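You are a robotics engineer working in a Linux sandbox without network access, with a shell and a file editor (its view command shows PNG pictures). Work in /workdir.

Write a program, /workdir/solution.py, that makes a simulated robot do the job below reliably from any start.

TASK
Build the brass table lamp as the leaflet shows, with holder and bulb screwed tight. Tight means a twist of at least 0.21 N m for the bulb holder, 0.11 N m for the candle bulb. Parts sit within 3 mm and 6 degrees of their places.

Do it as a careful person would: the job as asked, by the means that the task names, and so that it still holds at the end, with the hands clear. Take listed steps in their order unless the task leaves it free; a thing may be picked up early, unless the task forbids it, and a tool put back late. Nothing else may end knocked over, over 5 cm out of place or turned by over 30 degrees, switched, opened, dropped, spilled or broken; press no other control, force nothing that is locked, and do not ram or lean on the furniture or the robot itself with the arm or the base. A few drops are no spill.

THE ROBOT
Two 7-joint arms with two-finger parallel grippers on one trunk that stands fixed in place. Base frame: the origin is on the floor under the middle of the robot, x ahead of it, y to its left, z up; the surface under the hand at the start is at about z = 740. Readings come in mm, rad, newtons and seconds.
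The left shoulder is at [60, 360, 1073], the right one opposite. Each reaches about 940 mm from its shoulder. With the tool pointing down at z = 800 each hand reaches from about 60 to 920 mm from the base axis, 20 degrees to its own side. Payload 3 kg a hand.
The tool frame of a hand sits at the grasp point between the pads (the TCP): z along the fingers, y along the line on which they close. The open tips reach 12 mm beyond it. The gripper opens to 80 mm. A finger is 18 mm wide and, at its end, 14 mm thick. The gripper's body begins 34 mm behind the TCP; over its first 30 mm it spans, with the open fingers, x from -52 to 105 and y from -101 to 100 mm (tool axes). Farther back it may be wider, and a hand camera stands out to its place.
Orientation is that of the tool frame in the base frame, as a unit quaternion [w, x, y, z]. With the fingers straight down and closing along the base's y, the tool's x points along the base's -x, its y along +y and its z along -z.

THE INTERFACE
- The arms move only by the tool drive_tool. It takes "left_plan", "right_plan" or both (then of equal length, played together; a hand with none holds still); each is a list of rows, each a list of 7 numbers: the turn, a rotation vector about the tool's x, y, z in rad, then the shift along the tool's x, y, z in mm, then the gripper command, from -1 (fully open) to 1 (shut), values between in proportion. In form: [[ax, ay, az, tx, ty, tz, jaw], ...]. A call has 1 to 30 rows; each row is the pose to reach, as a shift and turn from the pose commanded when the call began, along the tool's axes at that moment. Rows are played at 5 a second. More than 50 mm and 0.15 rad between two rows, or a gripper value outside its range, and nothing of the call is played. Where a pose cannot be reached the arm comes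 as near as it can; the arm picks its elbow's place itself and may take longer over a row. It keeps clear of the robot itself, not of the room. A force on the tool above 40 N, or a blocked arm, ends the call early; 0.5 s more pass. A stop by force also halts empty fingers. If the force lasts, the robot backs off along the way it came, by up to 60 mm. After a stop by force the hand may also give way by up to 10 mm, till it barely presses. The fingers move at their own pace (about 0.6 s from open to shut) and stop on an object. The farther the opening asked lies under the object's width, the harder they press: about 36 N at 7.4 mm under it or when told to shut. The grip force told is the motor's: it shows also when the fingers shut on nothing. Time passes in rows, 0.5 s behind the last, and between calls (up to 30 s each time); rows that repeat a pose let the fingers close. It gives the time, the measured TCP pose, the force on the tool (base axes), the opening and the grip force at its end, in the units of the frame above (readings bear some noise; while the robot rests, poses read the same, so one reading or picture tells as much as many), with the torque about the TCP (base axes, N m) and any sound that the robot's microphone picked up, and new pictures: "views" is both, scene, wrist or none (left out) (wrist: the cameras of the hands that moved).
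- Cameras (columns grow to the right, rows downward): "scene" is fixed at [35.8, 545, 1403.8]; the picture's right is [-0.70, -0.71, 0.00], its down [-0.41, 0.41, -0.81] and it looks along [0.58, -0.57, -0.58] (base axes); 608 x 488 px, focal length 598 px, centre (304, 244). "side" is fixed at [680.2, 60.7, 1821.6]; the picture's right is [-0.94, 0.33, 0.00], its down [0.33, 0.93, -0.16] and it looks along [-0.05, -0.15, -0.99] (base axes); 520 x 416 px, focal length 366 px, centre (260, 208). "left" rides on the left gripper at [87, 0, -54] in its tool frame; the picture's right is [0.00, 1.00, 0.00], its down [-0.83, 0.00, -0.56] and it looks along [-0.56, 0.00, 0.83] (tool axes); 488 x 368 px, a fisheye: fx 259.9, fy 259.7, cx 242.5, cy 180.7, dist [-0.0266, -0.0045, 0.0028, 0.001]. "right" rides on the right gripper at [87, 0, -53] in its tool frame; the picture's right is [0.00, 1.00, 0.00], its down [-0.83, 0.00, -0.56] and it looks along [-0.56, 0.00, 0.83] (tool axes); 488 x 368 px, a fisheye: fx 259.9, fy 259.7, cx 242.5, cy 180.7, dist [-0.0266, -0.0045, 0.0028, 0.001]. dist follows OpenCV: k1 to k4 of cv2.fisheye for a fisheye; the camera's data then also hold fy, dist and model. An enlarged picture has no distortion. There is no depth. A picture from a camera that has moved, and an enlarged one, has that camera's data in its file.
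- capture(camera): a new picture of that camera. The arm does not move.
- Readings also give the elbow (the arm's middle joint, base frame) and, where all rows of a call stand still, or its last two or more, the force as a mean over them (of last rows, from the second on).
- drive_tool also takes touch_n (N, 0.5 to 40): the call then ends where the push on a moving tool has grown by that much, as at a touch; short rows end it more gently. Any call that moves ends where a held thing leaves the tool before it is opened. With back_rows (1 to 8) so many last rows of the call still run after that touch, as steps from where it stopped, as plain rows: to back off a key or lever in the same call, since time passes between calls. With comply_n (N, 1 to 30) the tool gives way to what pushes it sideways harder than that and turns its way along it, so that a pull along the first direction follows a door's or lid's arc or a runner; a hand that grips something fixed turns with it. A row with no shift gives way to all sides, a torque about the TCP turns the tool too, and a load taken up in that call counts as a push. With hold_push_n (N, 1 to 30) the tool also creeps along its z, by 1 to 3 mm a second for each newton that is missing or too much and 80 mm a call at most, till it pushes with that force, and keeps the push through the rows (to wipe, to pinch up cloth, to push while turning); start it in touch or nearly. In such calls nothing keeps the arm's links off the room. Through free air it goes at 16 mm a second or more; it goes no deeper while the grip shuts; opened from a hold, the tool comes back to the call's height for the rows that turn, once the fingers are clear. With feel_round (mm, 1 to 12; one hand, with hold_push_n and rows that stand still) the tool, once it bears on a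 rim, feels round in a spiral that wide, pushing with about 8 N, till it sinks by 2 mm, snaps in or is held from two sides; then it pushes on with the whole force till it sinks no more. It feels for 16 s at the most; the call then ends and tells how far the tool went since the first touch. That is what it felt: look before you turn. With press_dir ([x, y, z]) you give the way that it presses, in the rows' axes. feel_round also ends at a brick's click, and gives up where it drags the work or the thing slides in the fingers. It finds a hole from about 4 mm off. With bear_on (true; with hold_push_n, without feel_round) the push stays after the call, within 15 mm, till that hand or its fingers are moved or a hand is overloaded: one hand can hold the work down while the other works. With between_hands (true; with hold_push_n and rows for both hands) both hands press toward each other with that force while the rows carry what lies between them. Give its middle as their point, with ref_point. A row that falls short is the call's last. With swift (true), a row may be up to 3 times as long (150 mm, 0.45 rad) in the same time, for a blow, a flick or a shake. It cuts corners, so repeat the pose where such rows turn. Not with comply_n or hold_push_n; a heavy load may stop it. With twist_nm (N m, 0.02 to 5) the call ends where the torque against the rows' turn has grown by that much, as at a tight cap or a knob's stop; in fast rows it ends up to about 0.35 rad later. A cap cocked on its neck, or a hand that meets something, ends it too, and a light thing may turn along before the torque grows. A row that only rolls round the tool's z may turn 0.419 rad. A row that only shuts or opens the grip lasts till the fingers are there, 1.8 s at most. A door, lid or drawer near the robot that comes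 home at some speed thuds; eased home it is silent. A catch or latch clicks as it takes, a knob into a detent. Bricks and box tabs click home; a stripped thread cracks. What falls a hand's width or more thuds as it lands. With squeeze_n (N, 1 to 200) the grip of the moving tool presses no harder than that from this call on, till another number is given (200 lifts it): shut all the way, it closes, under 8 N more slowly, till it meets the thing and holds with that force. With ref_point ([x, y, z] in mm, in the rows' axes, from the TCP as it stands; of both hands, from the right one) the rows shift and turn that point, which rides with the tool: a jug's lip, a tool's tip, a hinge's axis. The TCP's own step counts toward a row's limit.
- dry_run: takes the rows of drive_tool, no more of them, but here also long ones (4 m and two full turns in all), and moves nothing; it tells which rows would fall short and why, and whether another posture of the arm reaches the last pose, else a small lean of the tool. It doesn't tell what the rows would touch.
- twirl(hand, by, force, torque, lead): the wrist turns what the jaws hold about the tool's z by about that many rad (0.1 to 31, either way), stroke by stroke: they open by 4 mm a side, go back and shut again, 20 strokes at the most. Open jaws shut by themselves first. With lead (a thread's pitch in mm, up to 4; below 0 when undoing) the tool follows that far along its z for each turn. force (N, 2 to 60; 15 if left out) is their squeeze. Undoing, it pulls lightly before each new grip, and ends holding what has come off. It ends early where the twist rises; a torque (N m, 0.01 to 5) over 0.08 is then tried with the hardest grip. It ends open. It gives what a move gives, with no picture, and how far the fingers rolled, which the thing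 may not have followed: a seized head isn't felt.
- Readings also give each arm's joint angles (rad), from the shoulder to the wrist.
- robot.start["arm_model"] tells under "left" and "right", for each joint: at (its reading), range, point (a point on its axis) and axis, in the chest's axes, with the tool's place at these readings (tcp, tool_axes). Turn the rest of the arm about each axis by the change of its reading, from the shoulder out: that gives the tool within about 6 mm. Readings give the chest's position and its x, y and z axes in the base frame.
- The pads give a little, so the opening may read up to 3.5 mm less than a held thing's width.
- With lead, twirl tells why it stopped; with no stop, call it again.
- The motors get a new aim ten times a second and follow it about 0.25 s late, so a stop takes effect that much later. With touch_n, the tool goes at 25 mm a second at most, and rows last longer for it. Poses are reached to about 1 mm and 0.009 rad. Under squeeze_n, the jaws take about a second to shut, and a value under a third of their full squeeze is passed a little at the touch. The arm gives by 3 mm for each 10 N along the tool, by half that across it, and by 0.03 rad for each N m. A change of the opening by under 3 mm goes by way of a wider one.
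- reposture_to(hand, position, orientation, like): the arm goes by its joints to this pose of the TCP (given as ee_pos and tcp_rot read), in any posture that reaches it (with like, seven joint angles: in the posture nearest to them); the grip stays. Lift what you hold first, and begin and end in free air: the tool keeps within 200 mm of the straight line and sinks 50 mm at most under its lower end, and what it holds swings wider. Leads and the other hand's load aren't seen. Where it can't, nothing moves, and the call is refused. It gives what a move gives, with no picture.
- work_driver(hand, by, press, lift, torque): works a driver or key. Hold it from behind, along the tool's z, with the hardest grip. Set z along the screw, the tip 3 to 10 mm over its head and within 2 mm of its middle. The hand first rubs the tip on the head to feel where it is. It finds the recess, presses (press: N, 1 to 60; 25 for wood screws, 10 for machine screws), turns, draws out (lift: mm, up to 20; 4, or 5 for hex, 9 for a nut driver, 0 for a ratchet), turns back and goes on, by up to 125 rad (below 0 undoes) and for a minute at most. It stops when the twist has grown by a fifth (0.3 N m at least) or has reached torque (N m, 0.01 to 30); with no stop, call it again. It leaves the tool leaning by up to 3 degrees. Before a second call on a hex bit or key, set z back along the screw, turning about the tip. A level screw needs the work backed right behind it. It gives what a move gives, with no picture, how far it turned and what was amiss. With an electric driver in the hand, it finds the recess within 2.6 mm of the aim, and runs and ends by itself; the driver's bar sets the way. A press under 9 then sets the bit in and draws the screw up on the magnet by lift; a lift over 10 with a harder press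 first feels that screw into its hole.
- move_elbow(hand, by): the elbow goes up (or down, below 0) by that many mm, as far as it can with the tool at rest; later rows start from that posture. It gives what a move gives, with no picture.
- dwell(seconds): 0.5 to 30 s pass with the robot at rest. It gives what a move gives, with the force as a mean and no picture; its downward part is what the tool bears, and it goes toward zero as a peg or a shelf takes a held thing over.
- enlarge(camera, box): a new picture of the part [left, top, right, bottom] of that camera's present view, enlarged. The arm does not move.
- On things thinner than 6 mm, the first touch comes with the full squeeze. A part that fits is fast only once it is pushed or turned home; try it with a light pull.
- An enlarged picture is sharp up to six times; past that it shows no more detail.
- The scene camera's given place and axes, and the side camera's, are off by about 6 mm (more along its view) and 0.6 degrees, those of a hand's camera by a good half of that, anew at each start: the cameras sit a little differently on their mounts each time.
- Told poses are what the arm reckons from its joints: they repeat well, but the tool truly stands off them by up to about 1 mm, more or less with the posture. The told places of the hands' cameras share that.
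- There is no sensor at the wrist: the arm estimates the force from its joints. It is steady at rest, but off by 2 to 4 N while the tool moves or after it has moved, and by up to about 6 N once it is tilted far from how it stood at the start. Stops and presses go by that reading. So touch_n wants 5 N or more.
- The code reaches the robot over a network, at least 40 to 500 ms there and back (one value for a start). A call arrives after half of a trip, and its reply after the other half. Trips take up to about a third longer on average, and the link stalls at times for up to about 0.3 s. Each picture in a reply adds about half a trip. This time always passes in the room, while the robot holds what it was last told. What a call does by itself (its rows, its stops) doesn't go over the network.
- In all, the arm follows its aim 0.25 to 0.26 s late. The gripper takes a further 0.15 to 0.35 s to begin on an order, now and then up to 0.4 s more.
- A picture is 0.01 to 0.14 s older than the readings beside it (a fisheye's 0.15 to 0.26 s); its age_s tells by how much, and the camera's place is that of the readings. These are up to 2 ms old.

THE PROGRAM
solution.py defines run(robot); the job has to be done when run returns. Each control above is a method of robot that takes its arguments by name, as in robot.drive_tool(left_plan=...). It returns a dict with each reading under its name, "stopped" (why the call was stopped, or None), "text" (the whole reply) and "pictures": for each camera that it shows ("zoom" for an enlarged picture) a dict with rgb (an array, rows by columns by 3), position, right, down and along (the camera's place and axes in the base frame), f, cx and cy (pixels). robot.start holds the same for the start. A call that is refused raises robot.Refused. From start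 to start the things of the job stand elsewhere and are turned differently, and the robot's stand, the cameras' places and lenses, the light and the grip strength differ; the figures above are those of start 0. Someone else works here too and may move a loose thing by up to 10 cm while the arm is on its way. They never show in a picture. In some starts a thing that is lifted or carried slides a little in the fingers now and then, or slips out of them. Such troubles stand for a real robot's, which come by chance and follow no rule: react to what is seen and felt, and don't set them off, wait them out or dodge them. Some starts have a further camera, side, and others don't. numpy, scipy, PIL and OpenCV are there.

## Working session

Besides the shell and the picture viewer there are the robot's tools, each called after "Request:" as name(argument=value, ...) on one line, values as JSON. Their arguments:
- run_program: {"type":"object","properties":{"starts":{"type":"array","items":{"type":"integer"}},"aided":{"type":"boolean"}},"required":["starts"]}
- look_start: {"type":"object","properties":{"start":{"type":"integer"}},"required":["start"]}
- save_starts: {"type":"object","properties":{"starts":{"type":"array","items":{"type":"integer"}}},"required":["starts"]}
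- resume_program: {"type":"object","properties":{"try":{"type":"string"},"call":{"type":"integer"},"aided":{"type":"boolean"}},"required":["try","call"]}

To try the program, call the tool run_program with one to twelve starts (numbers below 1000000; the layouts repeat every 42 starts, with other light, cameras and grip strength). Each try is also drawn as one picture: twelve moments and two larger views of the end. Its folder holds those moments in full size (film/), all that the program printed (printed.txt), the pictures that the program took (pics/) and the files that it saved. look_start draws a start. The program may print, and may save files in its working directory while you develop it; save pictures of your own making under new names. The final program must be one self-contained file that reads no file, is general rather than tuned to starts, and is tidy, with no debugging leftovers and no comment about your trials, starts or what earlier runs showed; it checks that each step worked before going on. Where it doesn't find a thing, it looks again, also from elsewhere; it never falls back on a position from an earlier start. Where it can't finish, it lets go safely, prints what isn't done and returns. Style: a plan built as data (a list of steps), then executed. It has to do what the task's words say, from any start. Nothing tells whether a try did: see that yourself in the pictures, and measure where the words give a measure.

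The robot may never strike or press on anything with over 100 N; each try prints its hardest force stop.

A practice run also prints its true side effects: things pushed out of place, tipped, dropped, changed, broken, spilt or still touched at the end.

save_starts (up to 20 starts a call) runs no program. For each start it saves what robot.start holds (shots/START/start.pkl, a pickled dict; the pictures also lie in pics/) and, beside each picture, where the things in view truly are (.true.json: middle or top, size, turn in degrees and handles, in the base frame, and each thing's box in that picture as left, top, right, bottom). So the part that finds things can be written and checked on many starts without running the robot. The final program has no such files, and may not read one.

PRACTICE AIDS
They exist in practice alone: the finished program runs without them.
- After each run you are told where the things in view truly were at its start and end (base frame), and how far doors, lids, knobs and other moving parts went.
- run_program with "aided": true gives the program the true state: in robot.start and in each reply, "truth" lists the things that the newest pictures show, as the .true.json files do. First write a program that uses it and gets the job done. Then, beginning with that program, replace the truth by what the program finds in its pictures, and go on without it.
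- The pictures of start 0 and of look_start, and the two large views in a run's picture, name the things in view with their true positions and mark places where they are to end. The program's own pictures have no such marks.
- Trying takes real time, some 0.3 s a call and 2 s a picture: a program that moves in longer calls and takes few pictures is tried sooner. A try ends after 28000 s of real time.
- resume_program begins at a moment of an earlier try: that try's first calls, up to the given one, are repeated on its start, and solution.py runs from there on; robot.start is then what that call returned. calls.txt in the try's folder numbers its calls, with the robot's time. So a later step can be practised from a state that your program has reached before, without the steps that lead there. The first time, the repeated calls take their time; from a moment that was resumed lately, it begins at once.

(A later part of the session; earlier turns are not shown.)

```bash
cd /workdir/dev/src; cat 00_head.py 10_geom.py 15_things.py 20_view.py
```

```text
"""Build the brass table lamp: stack the parts on the foot's rod, screw holder and bulb tight,
and put chimney and shade on.

The hand cameras find every thing by its colour and by fitting its known shape to the pictures'
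edges. Grips and paths are chosen against a model of what stands on the worktop. PLAN, at the end
of the file, lists the steps.

Lengths are in mm and, unless said otherwise, in the robot's base frame.
"""
import heapq
from collections import namedtuple
from contextlib import suppress
from dataclasses import dataclass, replace
from functools import cached_property, lru_cache
from itertools import product

import cv2
import numpy as np
from scipy.optimize import least_squares
from scipy.spatial import ConvexHull, cKDTree
from scipy.spatial.transform import Rotation

X, Y, Z = np.eye(3)

# The worktop
TABLE = 740.0
BOARD = 10.0
WORKTOP = (230, 1000, -580, 580)    # x and y bounds of the search for things

# The arm, and the gripper as boxes (x, x, y, y, z, z) in the tool's frame
UPPER_ARM, FOREARM, WRIST_OFFSET, HAND_LENGTH = 326.6, 392.8, 88.0, 207.0
PALM = (-28, 28, -102, 102, -105, -34)
GRIPPER = [(-32, 32, -102, 102, -105, -34), (-52, -28, -20, 20, -80, -44),
           (68, 106, -15, 15, -88, -46), (25, 75, -8, 8, -100, -65)]

# Pictures
FAINT_EDGE = 8.0
RECOGNISED = 0.36
COARSE = (20, 15, 12, 9, 6, 4, 3, 2, 2)             # reaches of the search for edges, step by step
ROUGH = (4, 3, 2, 1.5, 1)
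FINE = (2, 1.5, 1, 0.7, 0.5, 0.4, 0.3, 0.3)
SURVEY = ((470, 380, 20), (470, 130, 20), (640, 130, 10), (640, 380, 10))   # camera x, y and tool pitch

# Mean and spread of log(red / green), log(blue / green) and log(green), against the table's grey
COLOURS = {
    "grey": ((0.00, 0.00, -0.08), (0.020, 0.020, 0.20)),
    "wood": ((0.25, -0.32, 0.00), (0.040, 0.050, 0.18)),
    "brass": ((0.25, -0.85, 0.05), (0.060, 0.200, 0.45)),
    "green": ((-0.45, -0.32, -0.45), (0.180, 0.100, 0.30)),
    "white": ((0.035, -0.05, 0.42), (0.025, 0.030, 0.18)),
    "brown": ((0.27, -0.20, -0.75), (0.070, 0.090, 0.35)),
    "black": ((0.06, -0.06, -1.25), (0.070, 0.090, 0.40)),
    "glass": ((0.06, -0.13, -0.08), (0.035, 0.040, 0.20)),
    "purple": ((0.48, 0.45, -1.00), (0.120, 0.160, 0.25)),
}


# --------------------------------------------------------------------------- geometry

def unit(v):
    v = np.asarray(v, float)
    return v / np.sqrt((v * v).sum(-1, keepdims=True) + 1e-24)


def turn(rotvec):
    return cv2.Rodrigues(np.asarray(rotvec, float))[0]


def rotvec(matrix):
    return Rotation.from_matrix(matrix).as_rotvec()


def angle(a, b):
    """Angle between two directions in degrees."""
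    return float(np.degrees(np.arccos(np.clip(unit(a) @ unit(b), -1, 1))))


def heading(degrees):
    return np.array([np.cos(np.radians(degrees)), np.sin(np.radians(degrees)), 0.0])


def swing(a, b):
    """The smallest rotation that takes direction a to direction b."""
    axis = np.cross(a, b)
    if np.linalg.norm(axis) < 1e-9:
        axis = np.cross(a, X if abs(a[0]) < 0.9 else Y)
    return turn(unit(axis) * np.radians(angle(a, b)))


def box_distance(points, boxes):
    """Distance from each point to the nearest of some boxes."""
    boxes = np.asarray(boxes)
    outside = np.maximum(np.maximum(boxes[:, ::2] - points[:, None], points[:, None] - boxes[:, 1::2]), 0)
    return np.sqrt((outside ** 2).sum(-1).min(-1))


def finger_boxes(gap):
    boxes = []
    for x, inner, outer, back, front in ((9.5, 0, 14, -7, 12), (11, 3, 22, -20, -7), (12, 9, 27, -34, -20)):
        boxes += [(-x, x, gap / 2 + inner, gap / 2 + outer, back, front),
                  (-x, x, -gap / 2 - outer, -gap / 2 - inner, back, front)]
    return boxes


@dataclass(frozen=True, eq=False)
class Pose:
    """A frame: its origin and its axes (columns) in some other frame."""
    p: np.ndarray
    R: np.ndarray

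    @staticmethod
    def along(point, axis):
        """The frame at a point with its z along an axis and its y level."""
        z = unit(axis)
        y = unit(np.cross(Z, z)) if np.hypot(*z[:2]) > 1e-9 else Y
        return Pose(np.asarray(point, float), np.column_stack([np.cross(y, z), y, z]))

    @property
    def axis(self):
        return self.R[:, 2]

    def __mul__(self, other):
        return Pose(self.p + self.R @ other.p, self.R @ other.R)

    def inverse(self):
        return Pose(-self.R.T @ self.p, self.R.T)

    def outward(self, points):
        return np.asarray(points) @ self.R.T + self.p

    def inward(self, points):
        return (np.asarray(points) - self.p) @ self.R

    def shifted(self, by):
        return Pose(self.p + by, self.R)

    def rolled(self, degrees):
        """Turned about its own z."""
        return Pose(self.p, self.R @ turn(Z * np.radians(degrees)))


class Solid:
    """A solid of revolution about z, given by its closed (r, z) profile, outside to the right."""

    def __init__(self, profile):
        self.profile = np.array(profile, float)
        self.run = np.roll(self.profile, -1, 0) - self.profile
        self.normal = unit(self.run[:, ::-1] * [1, -1])
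        self.radius, self.height = self.profile.max(0)
        self.middle = Z * self.height / 2
        corners = np.vstack([self.profile, [[0, 0], [0, self.height]]])
        self.hull = corners[ConvexHull(corners).vertices]
        self.reversible = all((r, self.height - z) in profile for r, z in profile)

    def rings(self, profile, spacing):
        out = []
        for r, z in profile:
            a = np.linspace(0, 2 * np.pi, int(2 * np.pi * r / spacing) + 1, endpoint=False)
            out.append(np.c_[r * np.cos(a), r * np.sin(a), np.full(len(a), z)])
        return np.vstack(out)

    @cached_property
    def corners(self):
        return self.rings(self.hull, self.radius / 4)

    def surface(self, spacing):
        """Points that cover the surface."""
        line = [p + d * t for p, d in zip(self.profile, self.run)
                for t in np.linspace(0, 1, int(np.linalg.norm(d) / spacing) + 1, endpoint=False)]
        return self.rings(line, min(spacing, self.radius / 4))

    @cached_property
    def skin(self):
        return self.surface(6)

    def flipped(self, pose):
        """The same place, end for end."""
        return Pose.along(pose.outward(2 * self.middle), -pose.axis)

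    def depth(self, axis):
        """How far the solid reaches below its origin when its axis points this way."""
        r, z = self.profile.T
        return float(np.max(r * np.hypot(*axis[:2]) - z * axis[2]))

    def resting(self, axis, place, floor):
        """The pose with this axis, the middle over a place and the lowest point on a floor."""
        origin = np.asarray(place) - axis * self.height / 2
        return Pose.along([*origin[:2], floor + self.depth(axis)], axis)

    def stances(self, place):
        """The ways in which it may stand or lie at a place, on the table or on a board."""
        rise = np.roll(self.hull, -1, 0) - self.hull
        dr, dz = rise[rise[:, 1].argmax()]
        axes = [Z, -Z] + [unit(heading(yaw) * dz + Z * dr) for yaw in range(0, 360, 15)]
        return [self.resting(axis, place, TABLE + BOARD / 2) for axis in axes]

    def edges(self, eye):
        """Points and tangents of the contours and creases that are seen from the eye."""
        rho, bearing = np.hypot(*eye[:2]), np.arctan2(eye[1], eye[0])
        spacing = np.clip(self.radius / 8, 1.5, 5)
        points, tangents, outs = [], [], []
        for i, (r, z) in enumerate(self.profile):
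            before, after = self.normal[i - 1], self.normal[i]
            if r > 1 and (before @ after < 0.999):
                a = np.linspace(0, 2 * np.pi, max(int(2 * np.pi * r / spacing), 20), endpoint=False)
                toward = np.c_[rho * np.cos(a - bearing) - r, np.full(len(a), eye[2] - z)]
                fronts = (toward @ before > 0).astype(int) + (toward @ after > 0)
                sharp = before @ after < 0.9
                a = a[(fronts == 1) | (sharp & (fronts == 2))]
                radial = np.c_[np.cos(a), np.sin(a), 0 * a]
                points.append(radial * r + Z * z)
                tangents.append(np.cross(Z, radial))
                out = unit(before + after)
                outs.append(radial * out[0] + Z * out[1])
            dr, dz = self.run[i]
            grazing = after[0] * r + after[1] * (z - eye[2])
            if r + dr / 2 > 1 and abs(grazing) < abs(after[0]) * rho:
                count = int(np.hypot(dr, dz) / spacing + 0.5)
                t = ((np.arange(count) + 0.5) / max(count, 1))[:, None]
                for side in (-1, 1):
                    a = bearing + side * np.arccos(grazing / (after[0] * rho))
                    radial = np.array([np.cos(a), np.sin(a), 0])
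                    points.append(radial * (r + dr * t) + Z * (z + dz * t))
                    tangents.append(np.tile(unit(radial * dr + Z * dz), (count, 1)))
                    outs.append(np.tile(radial * after[0] + Z * after[1], (count, 1)))
        points, tangents, outs = map(np.vstack, (points, tangents, outs))
        seen = ~self.hides(points + 0.15 * outs, eye)
        return points[seen], tangents[seen]

    def hides(self, points, eye):
        """Whether the surface lies between each point and the eye."""
        ray = eye - points
        nr, nz = self.normal.T
        level = (self.normal * self.profile).sum(1) - np.outer(points[:, 2], nz)
        slope = np.outer(ray[:, 2], nz)
        a = np.outer((ray[:, :2] ** 2).sum(1), nr ** 2) - slope ** 2
        b = np.outer((ray[:, :2] * points[:, :2]).sum(1), nr ** 2) + level * slope
        c = np.outer((points[:, :2] ** 2).sum(1), nr ** 2) - level ** 2
        square = np.where(np.abs(nr) < 1e-9, 0, b * b - a * c)
        hit = np.zeros(len(points), bool)
        for side in (-1, 1):
            t = (-b + side * np.sqrt(np.maximum(square, 0))) / np.where(np.abs(a) < 1e-12, 1e-12, a)
            at = points[:, None] + t[..., None] * ray[:, None]
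            offset = np.stack([np.hypot(at[..., 0], at[..., 1]), at[..., 2]], -1) - self.profile
            along = (offset * self.run).sum(-1) / (self.run ** 2).sum(-1)
            on = np.abs((offset * self.normal).sum(-1)) < 0.01
            hit |= ((square >= 0) & (t > 0) & (t < 1) & on & (along >= 0) & (along <= 1)).any(1)
        return hit


class Upright(Solid):
    """A solid that always stands on the table."""

    def stances(self, place):
        return [self.resting(Z, place, TABLE)]


class Sheet:
    """A thing that is known by one flat four-sided face, with pegs (x, y, radius, top) on it."""

    def __init__(self, corners, pegs=()):
        self.corners = np.array(corners, float)
        self.pegs = pegs
        self.middle = self.corners.mean(0)
        self.radius = np.linalg.norm(self.corners - self.middle, axis=1).max()
        self.height = self.corners[:, 2].max()

    @cached_property
    def skin(self):
        a, b, _, d = self.corners
        u, v = (np.linspace(0, 1, int(np.linalg.norm(end - a) / 6) + 1) for end in (b, d))
        face = (a + u[:, None, None] * (b - a) + v[None, :, None] * (d - a)).reshape(-1, 3)
        pegs = [heading(around) * r + [x, y, z] for x, y, r, top in self.pegs
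                for around in range(0, 360, 30) for z in (top, top - 6)]
        return np.vstack([face, *pegs])

    def stances(self, place):
        turns = [turn(Z * np.radians(yaw)) for yaw in range(-42, 43, 6)]
        return [Pose(np.r_[(place - R @ self.middle)[:2], TABLE], R) for R in turns]

    def edges(self, eye):
        run = np.roll(self.corners, -1, 0) - self.corners
        t = np.linspace(0.03, 0.97, 30)[:, None, None]
        return (self.corners + t * run).reshape(-1, 3), np.tile(unit(run), (30, 1))


# --------------------------------------------------------------------------- the things

@dataclass(frozen=True, eq=False)
class Thing:
    name: str
    colour: str
    shape: object
    holds: tuple = ()       # heights and widths at which it can be gripped, the best first
    squeeze: float = 35.0


def ring(*outside):
    """A solid with the bore for the rod, which is chamfered at its lower end."""
    return Solid([(5.3, 0), *outside, (4.5, outside[-1][1]), (4.5, 0.8)])


def board(x, y, *pegs):
    return Sheet([(-x, -y, BOARD), (x, -y, BOARD), (x, y, BOARD), (-x, y, BOARD)], pegs)


ROD_RADIUS, ROD_TOP = 3.75, 161.0

FOOT = Thing("foot", "brass", Upright([
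    (0, 1.5), (61, 1.5), (61, 9.65), (51.85, 12.2), (49.25, 17.05), (29.85, 20.9), (28.05, 24),
    (ROD_RADIUS, 24), (ROD_RADIUS, ROD_TOP - 2), (3, ROD_TOP), (0, ROD_TOP)]))
COLLAR = Thing("collar", "brass", ring((24, 0), (23.5, 9.5), (13.9, 14.8), (13, 22)), ((20, 27), (6, 48)))
COLUMN = Thing("column", "green", ring((14.85, 0), (12.9, 56)), ((46, 27), (36, 27.5), (24, 28.5), (12, 29)))
BEAD = Thing("bead", "white", ring((11, 0), (17.9, 7), (17.9, 19), (11, 26)), ((13, 36), (10, 36), (16, 36)))
SLEEVE = Thing("sleeve", "brown", ring((11, 0), (11, 20)), ((12, 22), (8, 22), (16, 22), (4, 22)))
CUP = Thing("cup", "brass", ring((28.7, 0), (29, 15), (27.7, 15), (26.4, 4)), ((9, 58),))
HOLDER = Thing("bulb holder", "black", Solid([
    (5.3, 0), (13.6, 0), (14.4, 1.5), (14.6, 17), (15.1, 19), (15, 38), (14.1, 40), (8.6, 40),
    (7.3, 38.7), (7, 24), (0, 24), (0, 12), (4.3, 12), (4.3, 1)]), ((30, 30), (22, 30), (10, 29.5)))
BULB = Thing("bulb", "white", Solid([
    (0, 0), (4.6, 0), (6.8, 3.8), (6.8, 15.8), (10.5, 16), (16.4, 29), (16.4, 46.2), (5, 68.2),
    (3.8, 70), (0, 70)]), ((38, 33), (33, 33), (43, 33)), squeeze=20.0)
CHIMNEY = Thing("chimney", "glass", Solid([(22, 0), (25, 0), (25, 112), (22, 112)]),
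                ((98, 50), (80, 50), (56, 50), (32, 50), (14, 50)), squeeze=20.0)
SHADE = Thing("shade", "purple", Solid([
    (0, 0), (65.9, 0), (64.5, 3.8), (31.9, 72.7), (12, 72.7), (8, 77), (8.1, 92.3), (6.7, 94), (0, 94)]),
    ((86, 16),))
LEAFLET = Thing("leaflet", "white", Sheet([(0, -210, 0), (193, -210, 265), (193, 210, 265), (0, 210, 0)]))
PARTS_BOARD = Thing("parts board", "wood", board(
    123.5, 107, (-87, -67.5, 14, 28), (-87, -1, 4, 22), (-83.5, 66, 4, 22)))
PEG_BOARD = Thing("peg board", "wood", board(79, 84, *[(x, y, 4, 22) for x in (-45, 40) for y in (-40, 50)]))

PARTS = (SHADE, CHIMNEY, COLUMN, BULB, BEAD, CUP, COLLAR, HOLDER, SLEEVE)   # the plainest to see first
RINGS = (COLLAR, COLUMN, BEAD, SLEEVE, CUP)
BOARDS = (PARTS_BOARD, PEG_BOARD)


# --------------------------------------------------------------------------- pictures

@dataclass
class Camera:
    mount: Pose                 # its place in the tool's frame
    grey: np.ndarray = None     # the colour in which it shows the table


class View:
    """One picture of a hand camera, with the tool's pose when it was taken."""

    def __init__(self, picture, source, tool, gap):
        self.rgb = picture["rgb"]
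        self.source, self.tool, self.gap = source, tool, gap
        self.focal = np.array([picture["f"], picture.get("fy", picture["f"])])
        self.centre = np.array([picture["cx"], picture["cy"]])
        self.dist = picture.get("dist")
        self.levels = [self.rgb.astype(np.float32)]

    @property
    def camera(self):
        return self.tool * self.source.mount

    def project(self, points):
        q = self.camera.inward(points)
        if self.dist is None:
            return q[..., :2] / np.maximum(q[..., 2:], 1) * self.focal + self.centre
        r = np.maximum(np.linalg.norm(q[..., :2], axis=-1, keepdims=True), 1e-9)
        theta = np.arctan2(r, q[..., 2:])
        bent = theta * (1 + sum(k * theta ** (2 * i + 2) for i, k in enumerate(self.dist)))
        return q[..., :2] / r * bent * self.focal + self.centre

    def rays(self, pixels):
        """Directions, in the base frame, in which these pixels look."""
        q = (pixels - self.centre) / self.focal
        if self.dist is None:
            return unit(np.concatenate([q, np.ones_like(q[..., :1])], -1)) @ self.camera.R.T
        theta = bent = np.maximum(np.linalg.norm(q, axis=-1, keepdims=True), 1e-9)
        for _ in range(4):
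            theta = bent / (1 + sum(k * theta ** (2 * i + 2) for i, k in enumerate(self.dist)))
        return np.concatenate([q / bent * np.sin(theta), np.cos(theta)], -1) @ self.camera.R.T

    def scale(self, point):
        """Pixels per millimetre at a point."""
        offset = point - self.camera.p
        across = unit(np.cross(offset, self.camera.R[:, 1]))
        return float(np.linalg.norm(self.project(point + across) - self.project(point)))

    @cached_property
    def depth(self):
        """For each pixel, how far away the hand itself is (infinite where it does not show)."""
        rows, columns = np.indices(self.rgb.shape[:2])
        pixels = np.stack([columns, rows], -1)[::2, ::2] + 1.0
        rays = self.rays(pixels) @ self.tool.R + 1e-9
        depth = np.full(rays.shape[:2], np.inf, np.float32)
        for box in finger_boxes(self.gap) + [PALM]:
            low, high = ((np.array(box[end::2]) - self.source.mount.p) / rays for end in (0, 1))
            enter, leave = np.minimum(low, high).max(-1), np.maximum(low, high).min(-1)
            depth = np.where((enter < leave) & (enter > 0), np.minimum(depth, enter), depth)
        if self.dist is not None:
            depth[np.linalg.norm(pixels - self.centre, axis=-1) > 255] = 0
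        return cv2.erode(depth[rows // 2, columns // 2], np.ones((5, 5)))

    def sees(self, points, pixels):
        """Whether points fall inside the picture, clear of the hand."""
        height, width = self.rgb.shape[:2]
        inside = ((pixels > 2) & (pixels < [width - 3, height - 3])).all(-1)
        u, v = np.clip(pixels, 0, [width - 1, height - 1]).astype(int).T
        return inside & (self.depth[v, u] > np.linalg.norm(points - self.camera.p, axis=-1) + 8)

    def sample(self, pixels, step):
        """Colours at these places, from a copy of the picture that suits steps of this length."""
        level = int(np.clip(np.round(np.log2(max(step, 1))), 0, 4))
        while len(self.levels) <= level:
            self.levels.append(cv2.pyrDown(self.levels[-1]))
        at = ((pixels - 0.5) / 2 ** level).astype(np.float32)
        return cv2.remap(self.levels[level], at, None, cv2.INTER_LINEAR, borderMode=cv2.BORDER_REPLICATE)

    @cached_property
    def colours(self):
        """For each colour, how likely each pixel is to show it."""
        smooth = cv2.GaussianBlur(self.levels[0], (0, 0), 1.5 if self.dist is None else 0.8)
        red, green, blue = np.moveaxis(np.log((smooth + 4) / (self.source.grey + 4)), -1, 0)
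        tint = np.stack([red - green, blue - green, green], -1)
        odds = {name: (1 + (((tint - mean) / spread) ** 2).sum(-1) / 5) ** -4 / np.prod(spread)
                for name, (mean, spread) in COLOURS.items()}
        total = sum(odds.values())
        return {name: (odd / total).astype(np.float32) for name, odd in odds.items()}

    def shows(self, colour, points):
        """Per point: evidence for the colour (-1 to 1), and whether the point is in sight (0 to 1)."""
        at = (self.project(points) - 0.5).astype(np.float32)
        clear = np.isinf(self.depth).astype(np.float32)
        return [cv2.remap(layer, at, None, cv2.INTER_LINEAR)
                for layer in (clear * (2 * self.colours[colour] - 1), clear)]


@dataclass
class Match:
    """Model edge points against the edges of one picture."""
    points: np.ndarray      # base frame
    pulls: np.ndarray       # base-frame directions, square to the edge and to the line of sight
    misses: np.ndarray      # mm from each point to its edge, along its pull
    weights: np.ndarray     # 0 to 1: how clear that edge is


def match_edges(view, shape, pose, reach, screens=()):
    """Look for an edge within about `reach` mm of each edge point of a shape at a pose."""
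    eye = view.camera.p
    points, tangents = shape.edges(pose.inward(eye))
    points, tangents = pose.outward(points), tangents @ pose.R.T
    seen = view.sees(points, view.project(points))
    for solid, place in screens:
        seen &= ~solid.hides(place.inward(points), place.inward(eye))
    if seen.sum() < 5:
        return Match(np.zeros((0, 3)), np.zeros((0, 3)), np.zeros(0), np.zeros(0))
    points, tangents = points[seen], tangents[seen]
    pixels = view.project(points)
    pulls = unit(np.cross(tangents, points - eye))
    along = unit(view.project(points + 0.1 * tangents) - pixels)
    across = along[:, ::-1] * [1, -1]
    gain = ((view.project(points + 0.1 * pulls) - pixels) * across).sum(1) * 10
    step = max(reach * np.median(np.abs(gain)) / 3, 0.7)
    steps = np.arange(-9, 10) * step
    line = pixels[:, None] + steps[None, :, None] * across[:, None]
    strips = np.stack([view.sample(line + k * max(step, 1.5) * along[:, None], step) for k in (-1, 0, 1)])
    light = np.sqrt((strips.mean((0, 2, 3)) + 20) / 120)[:, None]
    normal = np.linalg.norm(strips[:, :, 2:].mean(0) - strips[:, :, :-2].mean(0), axis=-1)
    skew = np.linalg.norm(strips[2] - strips[0], axis=-1)[:, 1:-1]
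    edge = np.maximum(normal - 0.6 * skew, 0) / light
    edge = np.maximum(edge - np.percentile(edge, 35, axis=1, keepdims=True), 0)
    steps = steps[1:-1]
    near = edge * np.exp(-0.5 * (steps / (3 * step)) ** 2)
    index = np.arange(len(steps))
    peak = near.argmax(1)
    bump = edge ** 2 * np.exp(-0.5 * ((index - peak[:, None]) / 1.5) ** 2) + 1e-9
    misses = (bump * steps).sum(1) / bump.sum(1) / gain
    strength = near.max(1) ** 2
    return Match(points, pulls, misses, strength / (strength + FAINT_EDGE ** 2))


@dataclass
class Fit:
    pose: Pose
    score: float            # the share of the shape's edges that the pictures bear out


def fit_pose(views, shape, pose, reaches, slack, screens=()):
    """Move a shape onto its edges in the pictures, in steps that reach less and less far.

    `slack` is a function of the pose. It gives rows and values of further linear conditions on
    the step (shift of the middle in mm, turn about it in rad). Since the arm's readings are a
    little off, each view may see the shape shifted somewhat.
    """
    shifts = np.zeros((len(views), 3))
    size = 6 + shifts.size
    damping = np.r_[[0.05] * 3, [0.05 * shape.radius] * 3, [1.5] * shifts.size]
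    for reach in reaches:
        middle = pose.outward(shape.middle)
        rows, values = slack(pose)
        rows = [np.diag(damping), np.pad(rows, ((0, 0), (0, shifts.size)))]
        values = [-damping * np.r_[np.zeros(6), shifts.ravel()], values]
        hits = []
        for i, view in enumerate(views):
            match = match_edges(view, shape, pose.shifted(shifts[i]), reach, screens)
            block = np.zeros((len(match.points), size))
            block[:, :3] = block[:, 6 + 3 * i:9 + 3 * i] = match.pulls
            block[:, 3:6] = np.cross(match.points - middle, match.pulls)
            weight = np.sqrt(match.weights / (1 + (match.misses / (0.6 * reach)) ** 2))
            rows.append(block * weight[:, None])
            values.append(match.misses * weight)
            hits.extend(match.weights * np.exp(-(match.misses / reach) ** 2))
        step = np.linalg.lstsq(np.vstack(rows), np.concatenate(values), rcond=None)[0]
        R = turn(step[3:6]) @ pose.R
        pose = Pose(middle + step[:3] - R @ shape.middle, R)
        shifts += step[6:].reshape(-1, 3)
    return Fit(pose, sum(hits) / (len(hits) + 5))


def free(pose):
    return np.zeros((0, 6)), np.zeros(0)


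def standing(height, firmness=30.0):
    """Conditions for a thing that stands level with its origin at a height."""
    def slack(pose):
        rows = np.diag([0, 0, firmness, 3000, 3000, 0])
        return rows, rows @ np.r_[0, 0, height - pose.p[2], np.cross(pose.axis, Z)]
    return slack


def fit_mount(views, poses):
    """The camera's true place on the hand, from where each view sees the same upright thing."""
    told = views[0].source.mount
    seen = [view.camera.inverse() * pose for view, pose in zip(views, poses)]

    def mount(x):
        return Pose(told.p + x[:3], turn(x[3:6]) @ told.R)

    def misfit(x):
        placed = [view.tool * mount(x) * pose for view, pose in zip(views, seen)]
        return np.concatenate([0.13 * x[:3], 65 * x[3:6]]
                              + [np.r_[pose.p - [*x[6:], TABLE], 130 * pose.axis[:2]] for pose in placed])

    return mount(least_squares(misfit, np.r_[np.zeros(6), poses[0].p[:2]], loss="soft_l1").x)
```

```bash
cd /workdir/dev/src; cat 30_find.py
```

```text
# --------------------------------------------------------------------------- finding things

def level_grid(xs, ys, z):
    return np.stack(np.meshgrid(xs, ys, [z], indexing="ij"), -1)[:, :, 0]


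def table_grey(views):
    """The colour of the bare table: that of the paler half of the worktop's middle."""
    points = level_grid(np.arange(250, 800, 10.0), np.arange(-500, 500, 10.0), TABLE).reshape(-1, 3)
    colours = np.vstack([view.sample(view.project(points)[None], 1)[0][view.sees(points, view.project(points))]
                         for view in views])
    saturation = np.ptp(colours, axis=1) / (colours.max(1) + 1)
    return np.median(colours[saturation < np.median(saturation) + 0.03], axis=0)


def colour_spots(views, thing, allowed, count):
    """Places on the worktop where a patch of the thing's colour and rough size shows."""
    step, size = 4.0, thing.shape.radius / 4.0
    grid = level_grid(np.arange(*WORKTOP[:2], step), np.arange(*WORKTOP[2:], step),
                      TABLE + min(thing.shape.middle[2], 35))
    evidence, sight = np.sum([view.shows(thing.colour, grid) for view in views], axis=0)
    share = (evidence + sight) / (2 * sight + 0.5)
    patch = cv2.GaussianBlur(share, (0, 0), 0.4 * size) - 0.7 * cv2.GaussianBlur(share, (0, 0), 1.2 * size)
    patch *= allowed(grid)
    spots = []
    while len(spots) < count and patch.max() > 0.05:
        spots.append(grid[np.unravel_index(patch.argmax(), patch.shape)])
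        patch[np.linalg.norm(grid - spots[-1], axis=-1) < thing.shape.radius + 10] = 0
    return spots


def match_outline(views, thing, poses, span):
    """Slide each pose by up to `span` mm to where the thing's outline holds its colour best.

    The fits come best first; a score of 1 means that colour throughout and none of it around.
    """
    shape = thing.shape
    step = float(np.clip(shape.radius / 14, 1.4, 6))
    slide, half = int(span / step), int((1.3 * shape.radius + 0.7 * shape.height) / step) + 4
    centre = np.mean([pose.outward(shape.middle) for pose in poses], axis=0)
    ticks = np.arange(-slide - half, slide + half + 1) * step
    grid = level_grid(centre[0] + ticks, centre[1] + ticks, centre[2])
    layers = [(view.camera.p, *view.shows(thing.colour, grid)) for view in views]
    fits = []
    for pose in poses:
        corners = pose.outward(shape.corners)
        scores, weight = np.zeros((2 * slide + 1,) * 2), 0.1
        for eye, evidence, sight in layers:
            cast = eye + (corners - eye) * (centre[2] - eye[2]) / np.minimum(corners[:, 2:] - eye[2], -20)
            outline = cv2.convexHull(((cast - centre)[:, 1::-1] / step + half).astype(np.float32))
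            inside = np.zeros((2 * half + 1,) * 2, np.float32)
            cv2.fillConvexPoly(inside, np.round(outline * 16).astype(np.int32), 1, shift=4)
            around = cv2.dilate(inside, cv2.getStructuringElement(cv2.MORPH_ELLIPSE, (7, 7))) - inside
            kernel = inside / (inside.sum() + 1) - around / (around.sum() + 1)
            seen = (np.abs(kernel) * sight[slide:len(ticks) - slide, slide:len(ticks) - slide]).sum()
            if seen > 0.4:
                scores += cv2.matchTemplate(evidence, kernel, cv2.TM_CCORR)
                weight += seen
        best = np.unravel_index(scores.argmax(), scores.shape)
        fits.append(Fit(pose.shifted(np.r_[(np.array(best) - slide) * step, 0]), scores.max() / weight))
    return sorted(fits, key=lambda fit: -fit.score)


def sightings(views, thing, allowed):
    """Likely poses of a thing anywhere on the worktop, best first."""
    fits = []
    for spot in colour_spots(views, thing, allowed, 4):
        fit = match_outline(views, thing, thing.shape.stances(spot)[::2], 15 + 0.6 * thing.shape.radius)[0]
        again = thing.shape.stances(fit.pose.outward(thing.shape.middle))
        fits.append(match_outline(views, thing, again, 6 + 0.15 * thing.shape.radius)[0])
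    return sorted(fits, key=lambda fit: -fit.score)


def supported(shape):
    """Conditions for a part whose lowest point is about at the height of table and boards."""
    def slack(pose):
        lowest = pose.p[2] - shape.depth(pose.axis)
        return np.array([[0, 0, 0.1, 0, 0, 0]]), np.array([0.1 * (TABLE + BOARD / 2 - lowest)])
    return slack


def polish(views, shape, pose, slack, screens=()):
    """The best fit near a pose. Jolts shake it loose from edges that merely run near the right ones."""
    best = fit_pose(views, shape, pose, FINE, slack, screens)
    sight = pose.p - views[0].camera.p
    size = np.clip(shape.radius / 20, 0.7, 2)
    for jolt in np.random.default_rng(0).normal(size=(12, 7)):
        R = turn(0.04 * jolt[:3]) @ best.pose.R
        middle = best.pose.outward(shape.middle) + size * jolt[3:6] + 0.02 * jolt[6] * sight
        fit = fit_pose(views, shape, Pose(middle - R @ shape.middle, R), FINE, slack, screens)
        best = max(best, fit, key=lambda fit: fit.score)
    return best


def identify(views, thing, place, screens=()):
    """The pose of a part that close views show near a place, however it stands or lies."""
    shape, slack = thing.shape, supported(thing.shape)

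    def judged(fit):
        return Fit(fit.pose, np.sqrt(fit.score * max(match_outline(views, thing, [fit.pose], 0)[0].score, 0)))

    leaning = [shape.resting(unit(Z + 0.25 * heading(yaw)), place, TABLE) for yaw in range(0, 360, 60)]
    ranked = [fit.pose for fit in match_outline(views, thing, shape.stances(place) + leaning, 25)]
    poses = [pose for rank, pose in enumerate(ranked) if rank < 9 or abs(pose.axis[2]) > 0.999]
    fits = [judged(fit_pose(views, shape, pose.shifted(floor * Z), ROUGH + FINE[3:6], slack, screens))
            for pose in poses for floor in (-BOARD / 2, BOARD / 2)]
    pose = max(fits, key=lambda fit: fit.score).pose
    fits = [polish(views, shape, either, slack, screens) for either in (pose, shape.flipped(pose))]
    fit = judged(max(fits, key=lambda fit: fit.score))
    axis = -fit.pose.axis if shape.reversible and fit.pose.axis[2] < -0.5 else fit.pose.axis
    axis = Z if angle(axis, Z) < 3 else axis
    return Fit(Pose.along(fit.pose.outward(shape.middle) - axis * shape.middle[2], axis), fit.score)


def keeping(known):
    """Conditions for a part that has the height and the axis of a known pose."""
    def slack(pose):
        rows = np.diag([0, 0, 2, 300, 300, 300])
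        return rows, rows @ np.r_[0, 0, known.p[2] - pose.p[2], np.cross(pose.axis, known.axis)]
    return slack


def fit_held(views, shape, expected, tool):
    """The pose of a part between the pads, which may have slid and swung from where it is expected."""
    across = tool.R[:, 1]

    def slack(pose):
        shift = expected.outward(shape.middle) - pose.outward(shape.middle)
        swung = np.cross(pose.axis, expected.axis)
        rows = np.diag([0.3] * 3 + [15] * 3)
        return rows, rows @ np.r_[shift, swung]

    starts = [Pose(tool.p + turn(across * swung) @ (expected.p - tool.p) - slid * Z, turn(across * swung) @ expected.R)
              for swung in (0, -0.15, 0.15) for slid in (0, 5)]
    fits = [fit_pose(views, shape, pose, ROUGH + FINE, slack) for pose in starts]
    return max(fits, key=lambda fit: fit.score)


def fit_mounted(views, shape, seat, screens):
    """The pose of a part that should sit at a place on the lamp, but may have stuck higher up."""
    fit = fit_pose(views, shape, seat, ROUGH + FINE, free, screens)
    if fit.score > RECOGNISED + 0.1:
        return fit
    lifts = np.arange(0, max(TABLE + ROD_TOP - seat.p[2], 0) + 20, 6)
    fits = [fit_pose(views, shape, seat.shifted(lift * Z), (6,) + ROUGH + FINE, free, screens) for lift in lifts]
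    return max(fit, *fits, key=lambda fit: fit.score)
```

```bash
cd /workdir/dev/src; cat 40_arms.py 50_plan.py
```

```text
# --------------------------------------------------------------------------- the arms

class Trouble(Exception):
    """Something went otherwise than planned."""


class Link:
    """The robot, with its newest readings."""

    def __init__(self, robot):
        self.robot = robot
        self.readings = dict(robot.start)

    def call(self, control, **arguments):
        try:
            reply = getattr(self.robot, control)(**arguments)
        except self.robot.Refused as refusal:
            raise Trouble(f"{control} was refused: {refusal}") from refusal
        self.readings.update(reply)
        return reply


def pointing(yaw, direction=-Z):
    """Axes of a tool that points in a direction, with its camera looking toward a yaw."""
    return swing(-Z, direction) @ turn(Z * np.radians(yaw)) @ np.diag([-1.0, 1.0, -1.0])


@dataclass(frozen=True, eq=False)
class Grip:
    part: Thing
    held: Pose              # the part's pose in the tool's frame
    width: float            # the part's width between the pads
    opening: float          # how far the fingers open to take it and to let it go
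    cost: float

    @property
    def axial(self):
        """Whether the part's axis is that of the tool, so that the wrist can screw it."""
        return angle(self.held.axis, -Z) < 3.5 and np.linalg.norm(self.held.inward(np.zeros(3))[:2]) < 1.5


class Hand:
    """One arm with its gripper and its camera."""

    def __init__(self, link, name, side):
        self.link, self.name, self.side = link, name, side
        start = link.readings
        self.shoulder = np.add(start["chest position"], start["arm_model"][name]["point"][0])
        self.lens = start["pictures"][name]
        axes = Rotation.from_matrix(np.column_stack([self.lens[key] for key in ("right", "down", "along")]))
        self.camera = Camera(self.pose.inverse() * Pose(np.array(self.lens["position"]), axes.as_matrix()))
        self.rest = Pose(np.array([380.0, 440 * side, 1100]), pointing(0))
        self.jaw = -1.0
        self.grip = None

    def reading(self, key):
        return np.array(self.link.readings[f"{self.name}_{key}"], float)

    @property
    def pose(self):
        return Pose(self.reading("ee_pos"), Rotation.from_quat(np.roll(self.reading("tcp_rot"), -1)).as_matrix())

    @property
    def gap(self):
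        return float(self.reading("finger_gap"))

    # What the arm can do

    def easy_yaw(self, point):
        """The yaw at which the last joint is in the middle of its range, with the tool at a point."""
        x, y, _ = point - self.shoulder
        return np.degrees(np.arctan2(y, x)) - 45 * self.side

    def yaw(self, pose):
        """The tool's yaw, counted the way round that the last joint allows."""
        x, y, _ = swing(pose.axis, -Z) @ -pose.R[:, 0]
        easy = self.easy_yaw(pose.p)
        return easy + (np.degrees(np.arctan2(y, x)) - easy + 180) % 360 - 180

    def limb(self, pose):
        """Rough places of the last joint, the wrist and the elbow, with the tool at a pose."""
        last = pose.p - HAND_LENGTH * pose.axis
        hinge = unit(np.cross(Z, last - self.shoulder))
        wrist = last - WRIST_OFFSET * unit(np.cross(pose.axis, hinge))
        span = np.linalg.norm(wrist - self.shoulder)
        toward = (wrist - self.shoulder) / span
        along = min((UPPER_ARM ** 2 - FOREARM ** 2 + span ** 2) / (2 * span), UPPER_ARM)
        elbow = self.shoulder + along * toward + np.sqrt(max(UPPER_ARM ** 2 - along ** 2, 0)) * np.cross(toward, hinge)
        return last, wrist, elbow

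    def balls(self, pose):
        """Centres and radii of balls that cover the arm behind the gripper, however its wrist swings."""
        last, wrist, elbow = self.limb(pose)
        wrists = [last + turn(swung * pose.axis) @ (wrist - last) for swung in (-0.9, 0, 0.9)]
        forearm = [wrist + t * (elbow - wrist) for t in (0.2, 0.4, 0.6)]
        centres = [pose.p - 125 * pose.axis, pose.p - 165 * pose.axis, last, *wrists, *forearm]
        return np.array(centres), np.array([58, 70, 58, 58, 58, 58, 70, 70, 70])

    def strain(self, pose):
        """How awkward a pose is for the arm; infinite if it is out of reach."""
        _, wrist, elbow = self.limb(pose)
        span = np.linalg.norm(wrist - self.shoulder)
        twist = abs(self.yaw(pose) - self.easy_yaw(pose.p))
        lean = angle(pose.axis, -Z)
        bend = pose.axis @ np.cross(unit(np.cross(Z, wrist - self.shoulder)), unit(wrist - elbow))
        if not 215 < span < UPPER_ARM + FOREARM - 6 or twist > 140 or (lean > 40 and not 0.45 < bend):
            return np.inf
        return (twist / 120) ** 4 + np.exp((span - 700) / 15) + lean / 20 * max(0.6 - bend, 0)

    def way(self, start, end, step=40.0):
        """Poses that lead from one pose to another, at most a step apart."""
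        yaws, axes = (self.yaw(start), self.yaw(end)), (start.axis, end.axis)
        turning = 1.15 * (abs(yaws[1] - yaws[0]) + angle(*axes))
        count = int(max(np.linalg.norm(end.p - start.p), 5 * turning) / step) + 1
        lean = rotvec(swing(*axes))
        return [Pose(start.p + t * (end.p - start.p), pointing(np.interp(t, (0, 1), yaws), turn(t * lean) @ axes[0]))
                for t in np.arange(1, count + 1) / count]

    def plan(self, poses):
        """The rows that lead through these poses, as the argument of a call."""
        back = self.pose.inverse()
        steps = [back * pose for pose in poses]
        return {f"{self.name}_plan": [np.r_[rotvec(step.R), step.p, self.jaw].tolist() for step in steps]}

    def can_pass(self, stations):
        """Whether the robot itself finds these poses in reach, one after the other."""
        stations = [self.pose, *stations]
        poses = [pose for leg in zip(stations, stations[1:]) for pose in self.way(*leg, step=350)]
        return "every row is in reach" in self.link.call("dry_run", **self.plan(poses[:30]))["text"]

    # Moving

    def drive(self, poses, **options):
        """One call that leads through a few poses and lets the arm settle at the last."""
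        reply = self.link.call("drive_tool", **self.plan(poses + poses[-1:] * 2), views="none", **options)
        self.check_grip()
        return reply

    def follow(self, poses, **options):
        """Drive through any number of poses. Tell whether nothing stopped the arm."""
        return not any(self.drive(poses[i:i + 20], **options)["stopped"] for i in range(0, len(poses), 20))

    def travel(self, poses):
        if not self.follow(poses) or np.linalg.norm(self.pose.p - poses[-1].p) > 5:
            raise Trouble(f"the {self.name} arm did not get through")

    def move(self, goal, step=25.0):
        self.travel(self.way(self.pose, goal, step))

    def settle(self, goal):
        """Move to a pose close by, as exactly as the arm can."""
        for _ in range(5):
            self.move(goal, 10)
            if np.linalg.norm((self.pose.p - goal.p)[:2]) < 0.45:
                break

    def sink(self, goal):
        """Go down to a pose slowly, stopping at a touch. Tell how far above it the tool ends."""
        self.follow(self.way(self.pose, goal, 5), touch_n=6)
        return self.pose.p[2] - goal.p[2]

    def feel_in(self):
        """Feel round for the hole or the pin that the held part has missed by a little."""
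        self.drive([self.pose], hold_push_n=7, feel_round=4, press_dir=(-Z @ self.pose.R).tolist())

    # Gripping

    def holding_at(self, target):
        """The tool pose, turned as little as possible, in which the held part is at a target."""
        R = swing(self.pose.R @ self.grip.held.axis, target.axis) @ self.pose.R
        return Pose(target.p - R @ self.grip.held.p, R)

    def open(self, gap):
        self.grip, self.jaw = None, float(np.clip(1 - gap / 40, -1, 1))
        self.link.call("drive_tool", **self.plan([self.pose]), views="none")

    def shut(self, grip, force):
        """Close the fingers on a part; they open again unless they find it as wide as it should be."""
        self.jaw = 1.0
        reply = self.link.call("drive_tool", **self.plan([self.pose] * 2), views="none", squeeze_n=force)
        if reply["stopped"] or not -5 < self.gap - grip.width < 3:
            self.open(grip.opening)
            raise Trouble(f"the fingers do not close properly on the {grip.part.name}")
        self.grip = grip

    def check_grip(self):
        if self.grip and self.gap < 0.5 * self.grip.width:
            part, self.grip = self.grip.part, None
            raise Trouble(f"the {part.name} is not in the fingers")

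    # Screwing

    def twirl(self, by, lead, torque):
        """Spin a part along its thread, ending with the fingers open. Tell whether it has come home."""
        reply = self.link.call("twirl", hand=self.name, by=by, force=15, lead=lead, torque=torque)
        self.grip, self.jaw = None, 1 - self.gap / 40
        return "rose to the torque" in reply["text"]

    def nudge(self, degrees):
        """Turn the tool a little about its axis and read the twist against that."""
        self.drive([self.pose.rolled(degrees)])
        return self.reading("torque")[2]

    def tighten(self, grip, degrees, torque):
        """Turn a part on in small steps until it bears a torque. Give the mean of the last readings."""
        self.move(self.pose.rolled(-25))
        idle = np.mean([self.nudge(degrees) for _ in range(10)])
        self.shut(grip, 200)
        twists = []
        while len(twists) < 6 or (np.mean(twists[-6:]) < torque and len(twists) < 16):
            twists.append(self.nudge(degrees) - idle)
        return float(np.mean(twists[-6:]))

    # Looking

    def view(self, picture):
        return View(picture, self.camera, self.pose, self.gap)

    def wide_view(self):
        return self.view(self.link.call("capture", camera=self.name)["pictures"][self.name])

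    def close_view(self, points, margin):
        """An enlarged picture of these points, with a margin of some millimetres round them."""
        lens = self.view(self.lens)
        pixels = lens.project(points)
        half = max(np.ptp(pixels, axis=0).max() / 2 + margin * lens.scale(points.mean(0)), 40)
        size = np.array(lens.rgb.shape[1::-1])
        half = min(half, size.min() / 2)
        centre = np.clip((pixels.min(0) + pixels.max(0)) / 2, half, size - half)
        box = np.r_[centre - half, centre + half].astype(int).tolist()
        return self.view(self.link.call("enlarge", camera=self.name, box=box)["pictures"]["zoom"])


# --------------------------------------------------------------------------- choosing grips and paths

class Obstacles:
    """The things on the worktop, as the points of their surfaces."""
    FAR = 20.0

    def __init__(self, poses):
        self.things = list(poses)
        skins = [pose.outward(thing.shape.skin) for thing, pose in poses.items()] + [[[0, 0, 0]]]
        self.points = np.vstack(skins)
        self.owners = np.repeat(np.arange(len(skins)), [len(skin) for skin in skins])
        self.tree = cKDTree(self.points)

    def gaps(self, hand, pose, opening, grip=None):
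        """How near the arm and its load come to each thing and, last, to the table (at most FAR)."""
        groups = [finger_boxes(opening), GRIPPER]
        if grip:
            corners = grip.held.outward(grip.part.shape.corners)
            groups.append([np.c_[corners.min(0), corners.max(0)].ravel()])
        centres, radii = hand.balls(pose)
        distances, nearest = self.tree.query(centres)
        gaps = np.full(self.owners[-1] + 1, self.FAR)
        np.minimum.at(gaps, self.owners[nearest], distances - radii)
        lowest = np.min(centres[:, 2] - radii)
        points = pose.inward(self.points)
        for boxes in map(np.array, groups):
            low, high = boxes[:, ::2], boxes[:, 1::2]
            near = ((points > low.min(0) - self.FAR) & (points < high.max(0) + self.FAR)).all(1)
            np.minimum.at(gaps, self.owners[near], box_distance(points[near], boxes))
            lowest = min(lowest, pose.p[2] + np.minimum(low * pose.R[2], high * pose.R[2]).sum(1).min())
        gaps[-1] = min(lowest - TABLE, self.FAR)
        return gaps

    def risk(self, hand, pose, opening, handled):
        """A cost for how close the arm comes to things; it has to come close to the handled ones."""
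        gaps = self.gaps(hand, pose, opening)
        comfort = [2.5 if thing in handled else 5 if thing in BOARDS else 14 for thing in self.things] + [5]
        return np.inf if gaps.min() < 1.8 else 8 * np.sum(np.maximum(1 - gaps / comfort, 0) ** 2)

    def open_above(self, hand, pose, opening):
        """Whether the hand can come straight down to a pose."""
        return all(self.gaps(hand, pose.shifted(lift * Z), opening).min() > 1.8 for lift in (8, 16, 30, 50, 80))

    def route(self, hand, goal):
        """The lowest clear path for a hand: straight up, across, and straight down to a pose."""
        start, step = hand.pose, 30 if hand.grip else 40
        for height in np.arange(min(start.p[2], goal.p[2]), 1250, 20):
            over = [end.shifted(Z * max(height - end.p[2], 0)) for end in (start, goal)]
            across = [over[0]] + hand.way(*over, step)
            if all(self.gaps(hand, pose, hand.gap, hand.grip).min() > 15 for pose in across):
                return hand.way(start, over[0], step) + across[1:] + hand.way(over[1], goal, step)
        raise Trouble(f"no clear path for the {hand.name} arm")


def cheapest(options, *extras):
    """Yield (cost, item) in order of cost: that listed in the options plus what the extras add.

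    The extras take time, so they are worked out only for items that may still come first.
    """
    heap = [(cost, i, 0, item) for i, (cost, item) in enumerate(options)]
    heapq.heapify(heap)
    while heap and heap[0][0] < np.inf:
        cost, i, stage, item = heapq.heappop(heap)
        if stage == len(extras):
            yield cost, item
        else:
            heapq.heappush(heap, (cost + extras[stage](item), i, stage + 1, item))


def first_in_reach(ranked, in_reach):
    """The first of some ranked items that passes the robot's own test of reach, or None."""
    return next((item for _, (_, item) in zip(range(40), ranked) if in_reach(item)), None)


@lru_cache(None)
def grips(part):
    """The ways to hold a part across its axis: where on it, how deep in the fingers, and at what tilt."""
    found, surface = [], part.shape.surface(2)
    for (rank, (height, width)), depth, tilt in product(enumerate(part.holds), (3, 6, 9), range(-180, 180, 10)):
        axis = turn(Y * np.radians(tilt)) @ -Z
        held = Pose.along(depth * Z - height * axis, axis)
        skin = held.outward(surface)
        if box_distance(skin, finger_boxes(width + 3)).min() > 0.8 and box_distance(skin, GRIPPER).min() > 4:
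            cost = 0.8 * rank + (depth / 9) ** 2 + 0.7 * (tilt != 0)
            found += [Grip(part, held, width, width + 14, cost), Grip(part, held, width, width + 8, cost + 1)]
    return found


def tool_poses(target, grip, most, spacing):
    """Poses of a tool that holds its part at a target and leans at most so far, with a cost for leaning."""
    axes = target.R @ Rotation.from_euler("z", np.arange(0, 360, spacing)[:, None], degrees=True).as_matrix() @ grip.held.R.T
    leans = np.degrees(np.arccos(np.clip(-axes[:, 2, 2], -1, 1)))
    slopes = np.degrees(np.abs(axes[:, 2, 1]))
    costs = (leans / max(0.45 * most, 20)) ** 2 + (slopes / 8) ** 2
    return [(costs[i], Pose(target.p - axes[i] @ grip.held.p, axes[i]))
            for i in np.flatnonzero((leans <= most) & (slopes < 25))]


def headroom(grip):
    """How far the rod may reach beyond the held part's lower end before it meets the gripper."""
    lengths = np.arange(0, 200.0)
    sides = [grip.held.outward(np.outer(lengths, Z) + side * ROD_RADIUS * X) for side in (-1, 1)]
    blocked = np.min([box_distance(side, GRIPPER) for side in sides], axis=0) < 3.5
    return lengths[blocked].min(initial=np.inf)


@dataclass(frozen=True, eq=False)
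class Goal:
    """Where a part is to be put."""
    targets: list           # cost and pose of each place that will do
    hover: float            # how far above its place the part is held first
    lean: float = 70.0      # how far the tool may lean there
    rod: float = 0.0        # how far the rod reaches above the place
    beneath: tuple = ()     # the things that it is put on

    def rise(self, grip):
        """How far above its place the part must be let go, to slide down the rest of the rod."""
        return max(self.rod - headroom(grip), 0)

    def placings(self, hand, grip, obstacles):
        """Ranked poses of the tool in which to let the part go."""
        rise = self.rise(grip)
        options = [(cost + leaning + rise / 50, pose.shifted(rise * Z)) for cost, target in self.targets
                   for leaning, pose in tool_poses(target, grip, self.lean, 20)]
        return cheapest(options, hand.strain, lambda pose: hand.strain(pose.shifted((self.hover - rise) * Z)),
                        lambda pose: obstacles.risk(hand, pose, grip.opening, self.beneath))

    def stations(self, grip, pose):
        return [pose.shifted((self.hover - self.rise(grip)) * Z), pose]


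Pick = namedtuple("Pick", "hand grip tool")


def choose_pick(hands, part, pose, goal, obstacles, shunned, reaches):
    """Hand, grip and tool pose with which a part can be taken and brought to a goal, or None.

    Tool poses like the shunned ones, which have failed before, are taken last.
    """
    @lru_cache(None)
    def placing(hand, grip):
        return next(goal.placings(hand, grip, obstacles), (np.inf, None))

    def awkwardness(pick):
        failures = sum(abs(pick.tool.R[:, 1] @ other.R[:, 1]) > 0.9 for other in shunned)
        return pick.hand.strain(pick.tool) + 5 * failures

    def risk(pick):
        return obstacles.risk(pick.hand, pick.tool, pick.grip.opening, [part])

    def in_reach(pick):
        hand, grip, tool = pick
        above = tool.shifted(100 * Z)
        return (obstacles.open_above(hand, tool, grip.opening)
                and reaches(hand, [above, tool, above, *goal.stations(grip, placing(hand, grip)[1])]))

    target = Pose.along(pose.p, pose.axis)
    options = [(grip.cost + cost + 2 * (hand.side * pose.p[1] < -120), Pick(hand, grip, tool))
               for grip in grips(part) for cost, tool in tool_poses(target, grip, 60, 10) for hand in hands]
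    ranked = cheapest(options, awkwardness, risk, lambda pick: placing(pick.hand, pick.grip)[0])
    return first_in_reach(ranked, in_reach)


def free_places(part, obstacles, near):
    """A few places on the bare table, in reach of both arms, with room round them, and a cost for each."""
    grid = level_grid(np.arange(340, 661, 10.0), np.arange(-280, 281, 10.0), TABLE).reshape(-1, 3)
    room = cKDTree(obstacles.points[:, :2]).query(grid[:, :2])[0] - max(part.shape.radius, part.shape.middle[2])
    cost = np.exp((60 - room) / 25) + np.linalg.norm(grid - near, axis=1) / 400 + np.abs(grid[:, 1]) / 200
    cost[room < 12] = np.inf
    places = []
    while len(places) < 6 and cost.min() < np.inf:
        places.append((cost.min(), grid[cost.argmin()]))
        cost[np.linalg.norm(grid - places[-1][1], axis=1) < 70] = np.inf
    return places


def table_goals(part, obstacles, near):
    """Where a part may be put down to be gripped anew: upright if it can be, else lying."""
    places = free_places(part, obstacles, near)
    lying = part.shape.stances(near)[2::3]
    return [Goal([(cost, part.shape.resting(axis, place, TABLE)) for cost, place in places for axis in axes], 25)
            for axes in ([Z], [pose.axis for pose in lying])]


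def viewpoints(hand, point, yaws):
    """Tool poses from which the hand's camera looks at a point, each with a cost."""
    outward = unit((point - hand.shoulder) * [1, 1, 0])
    options = []
    for (cost, yaw), lean, distance in product(yaws, (0, 0.25, 0.5), (230, 300, 370)):
        R = pointing(hand.easy_yaw(point) + yaw, unit(lean * outward - Z))
        camera = Pose(np.zeros(3), R) * hand.camera.mount
        options.append((cost + 2 * lean + distance / 100, Pose(point - distance * camera.axis - camera.p, R)))
    return options
```

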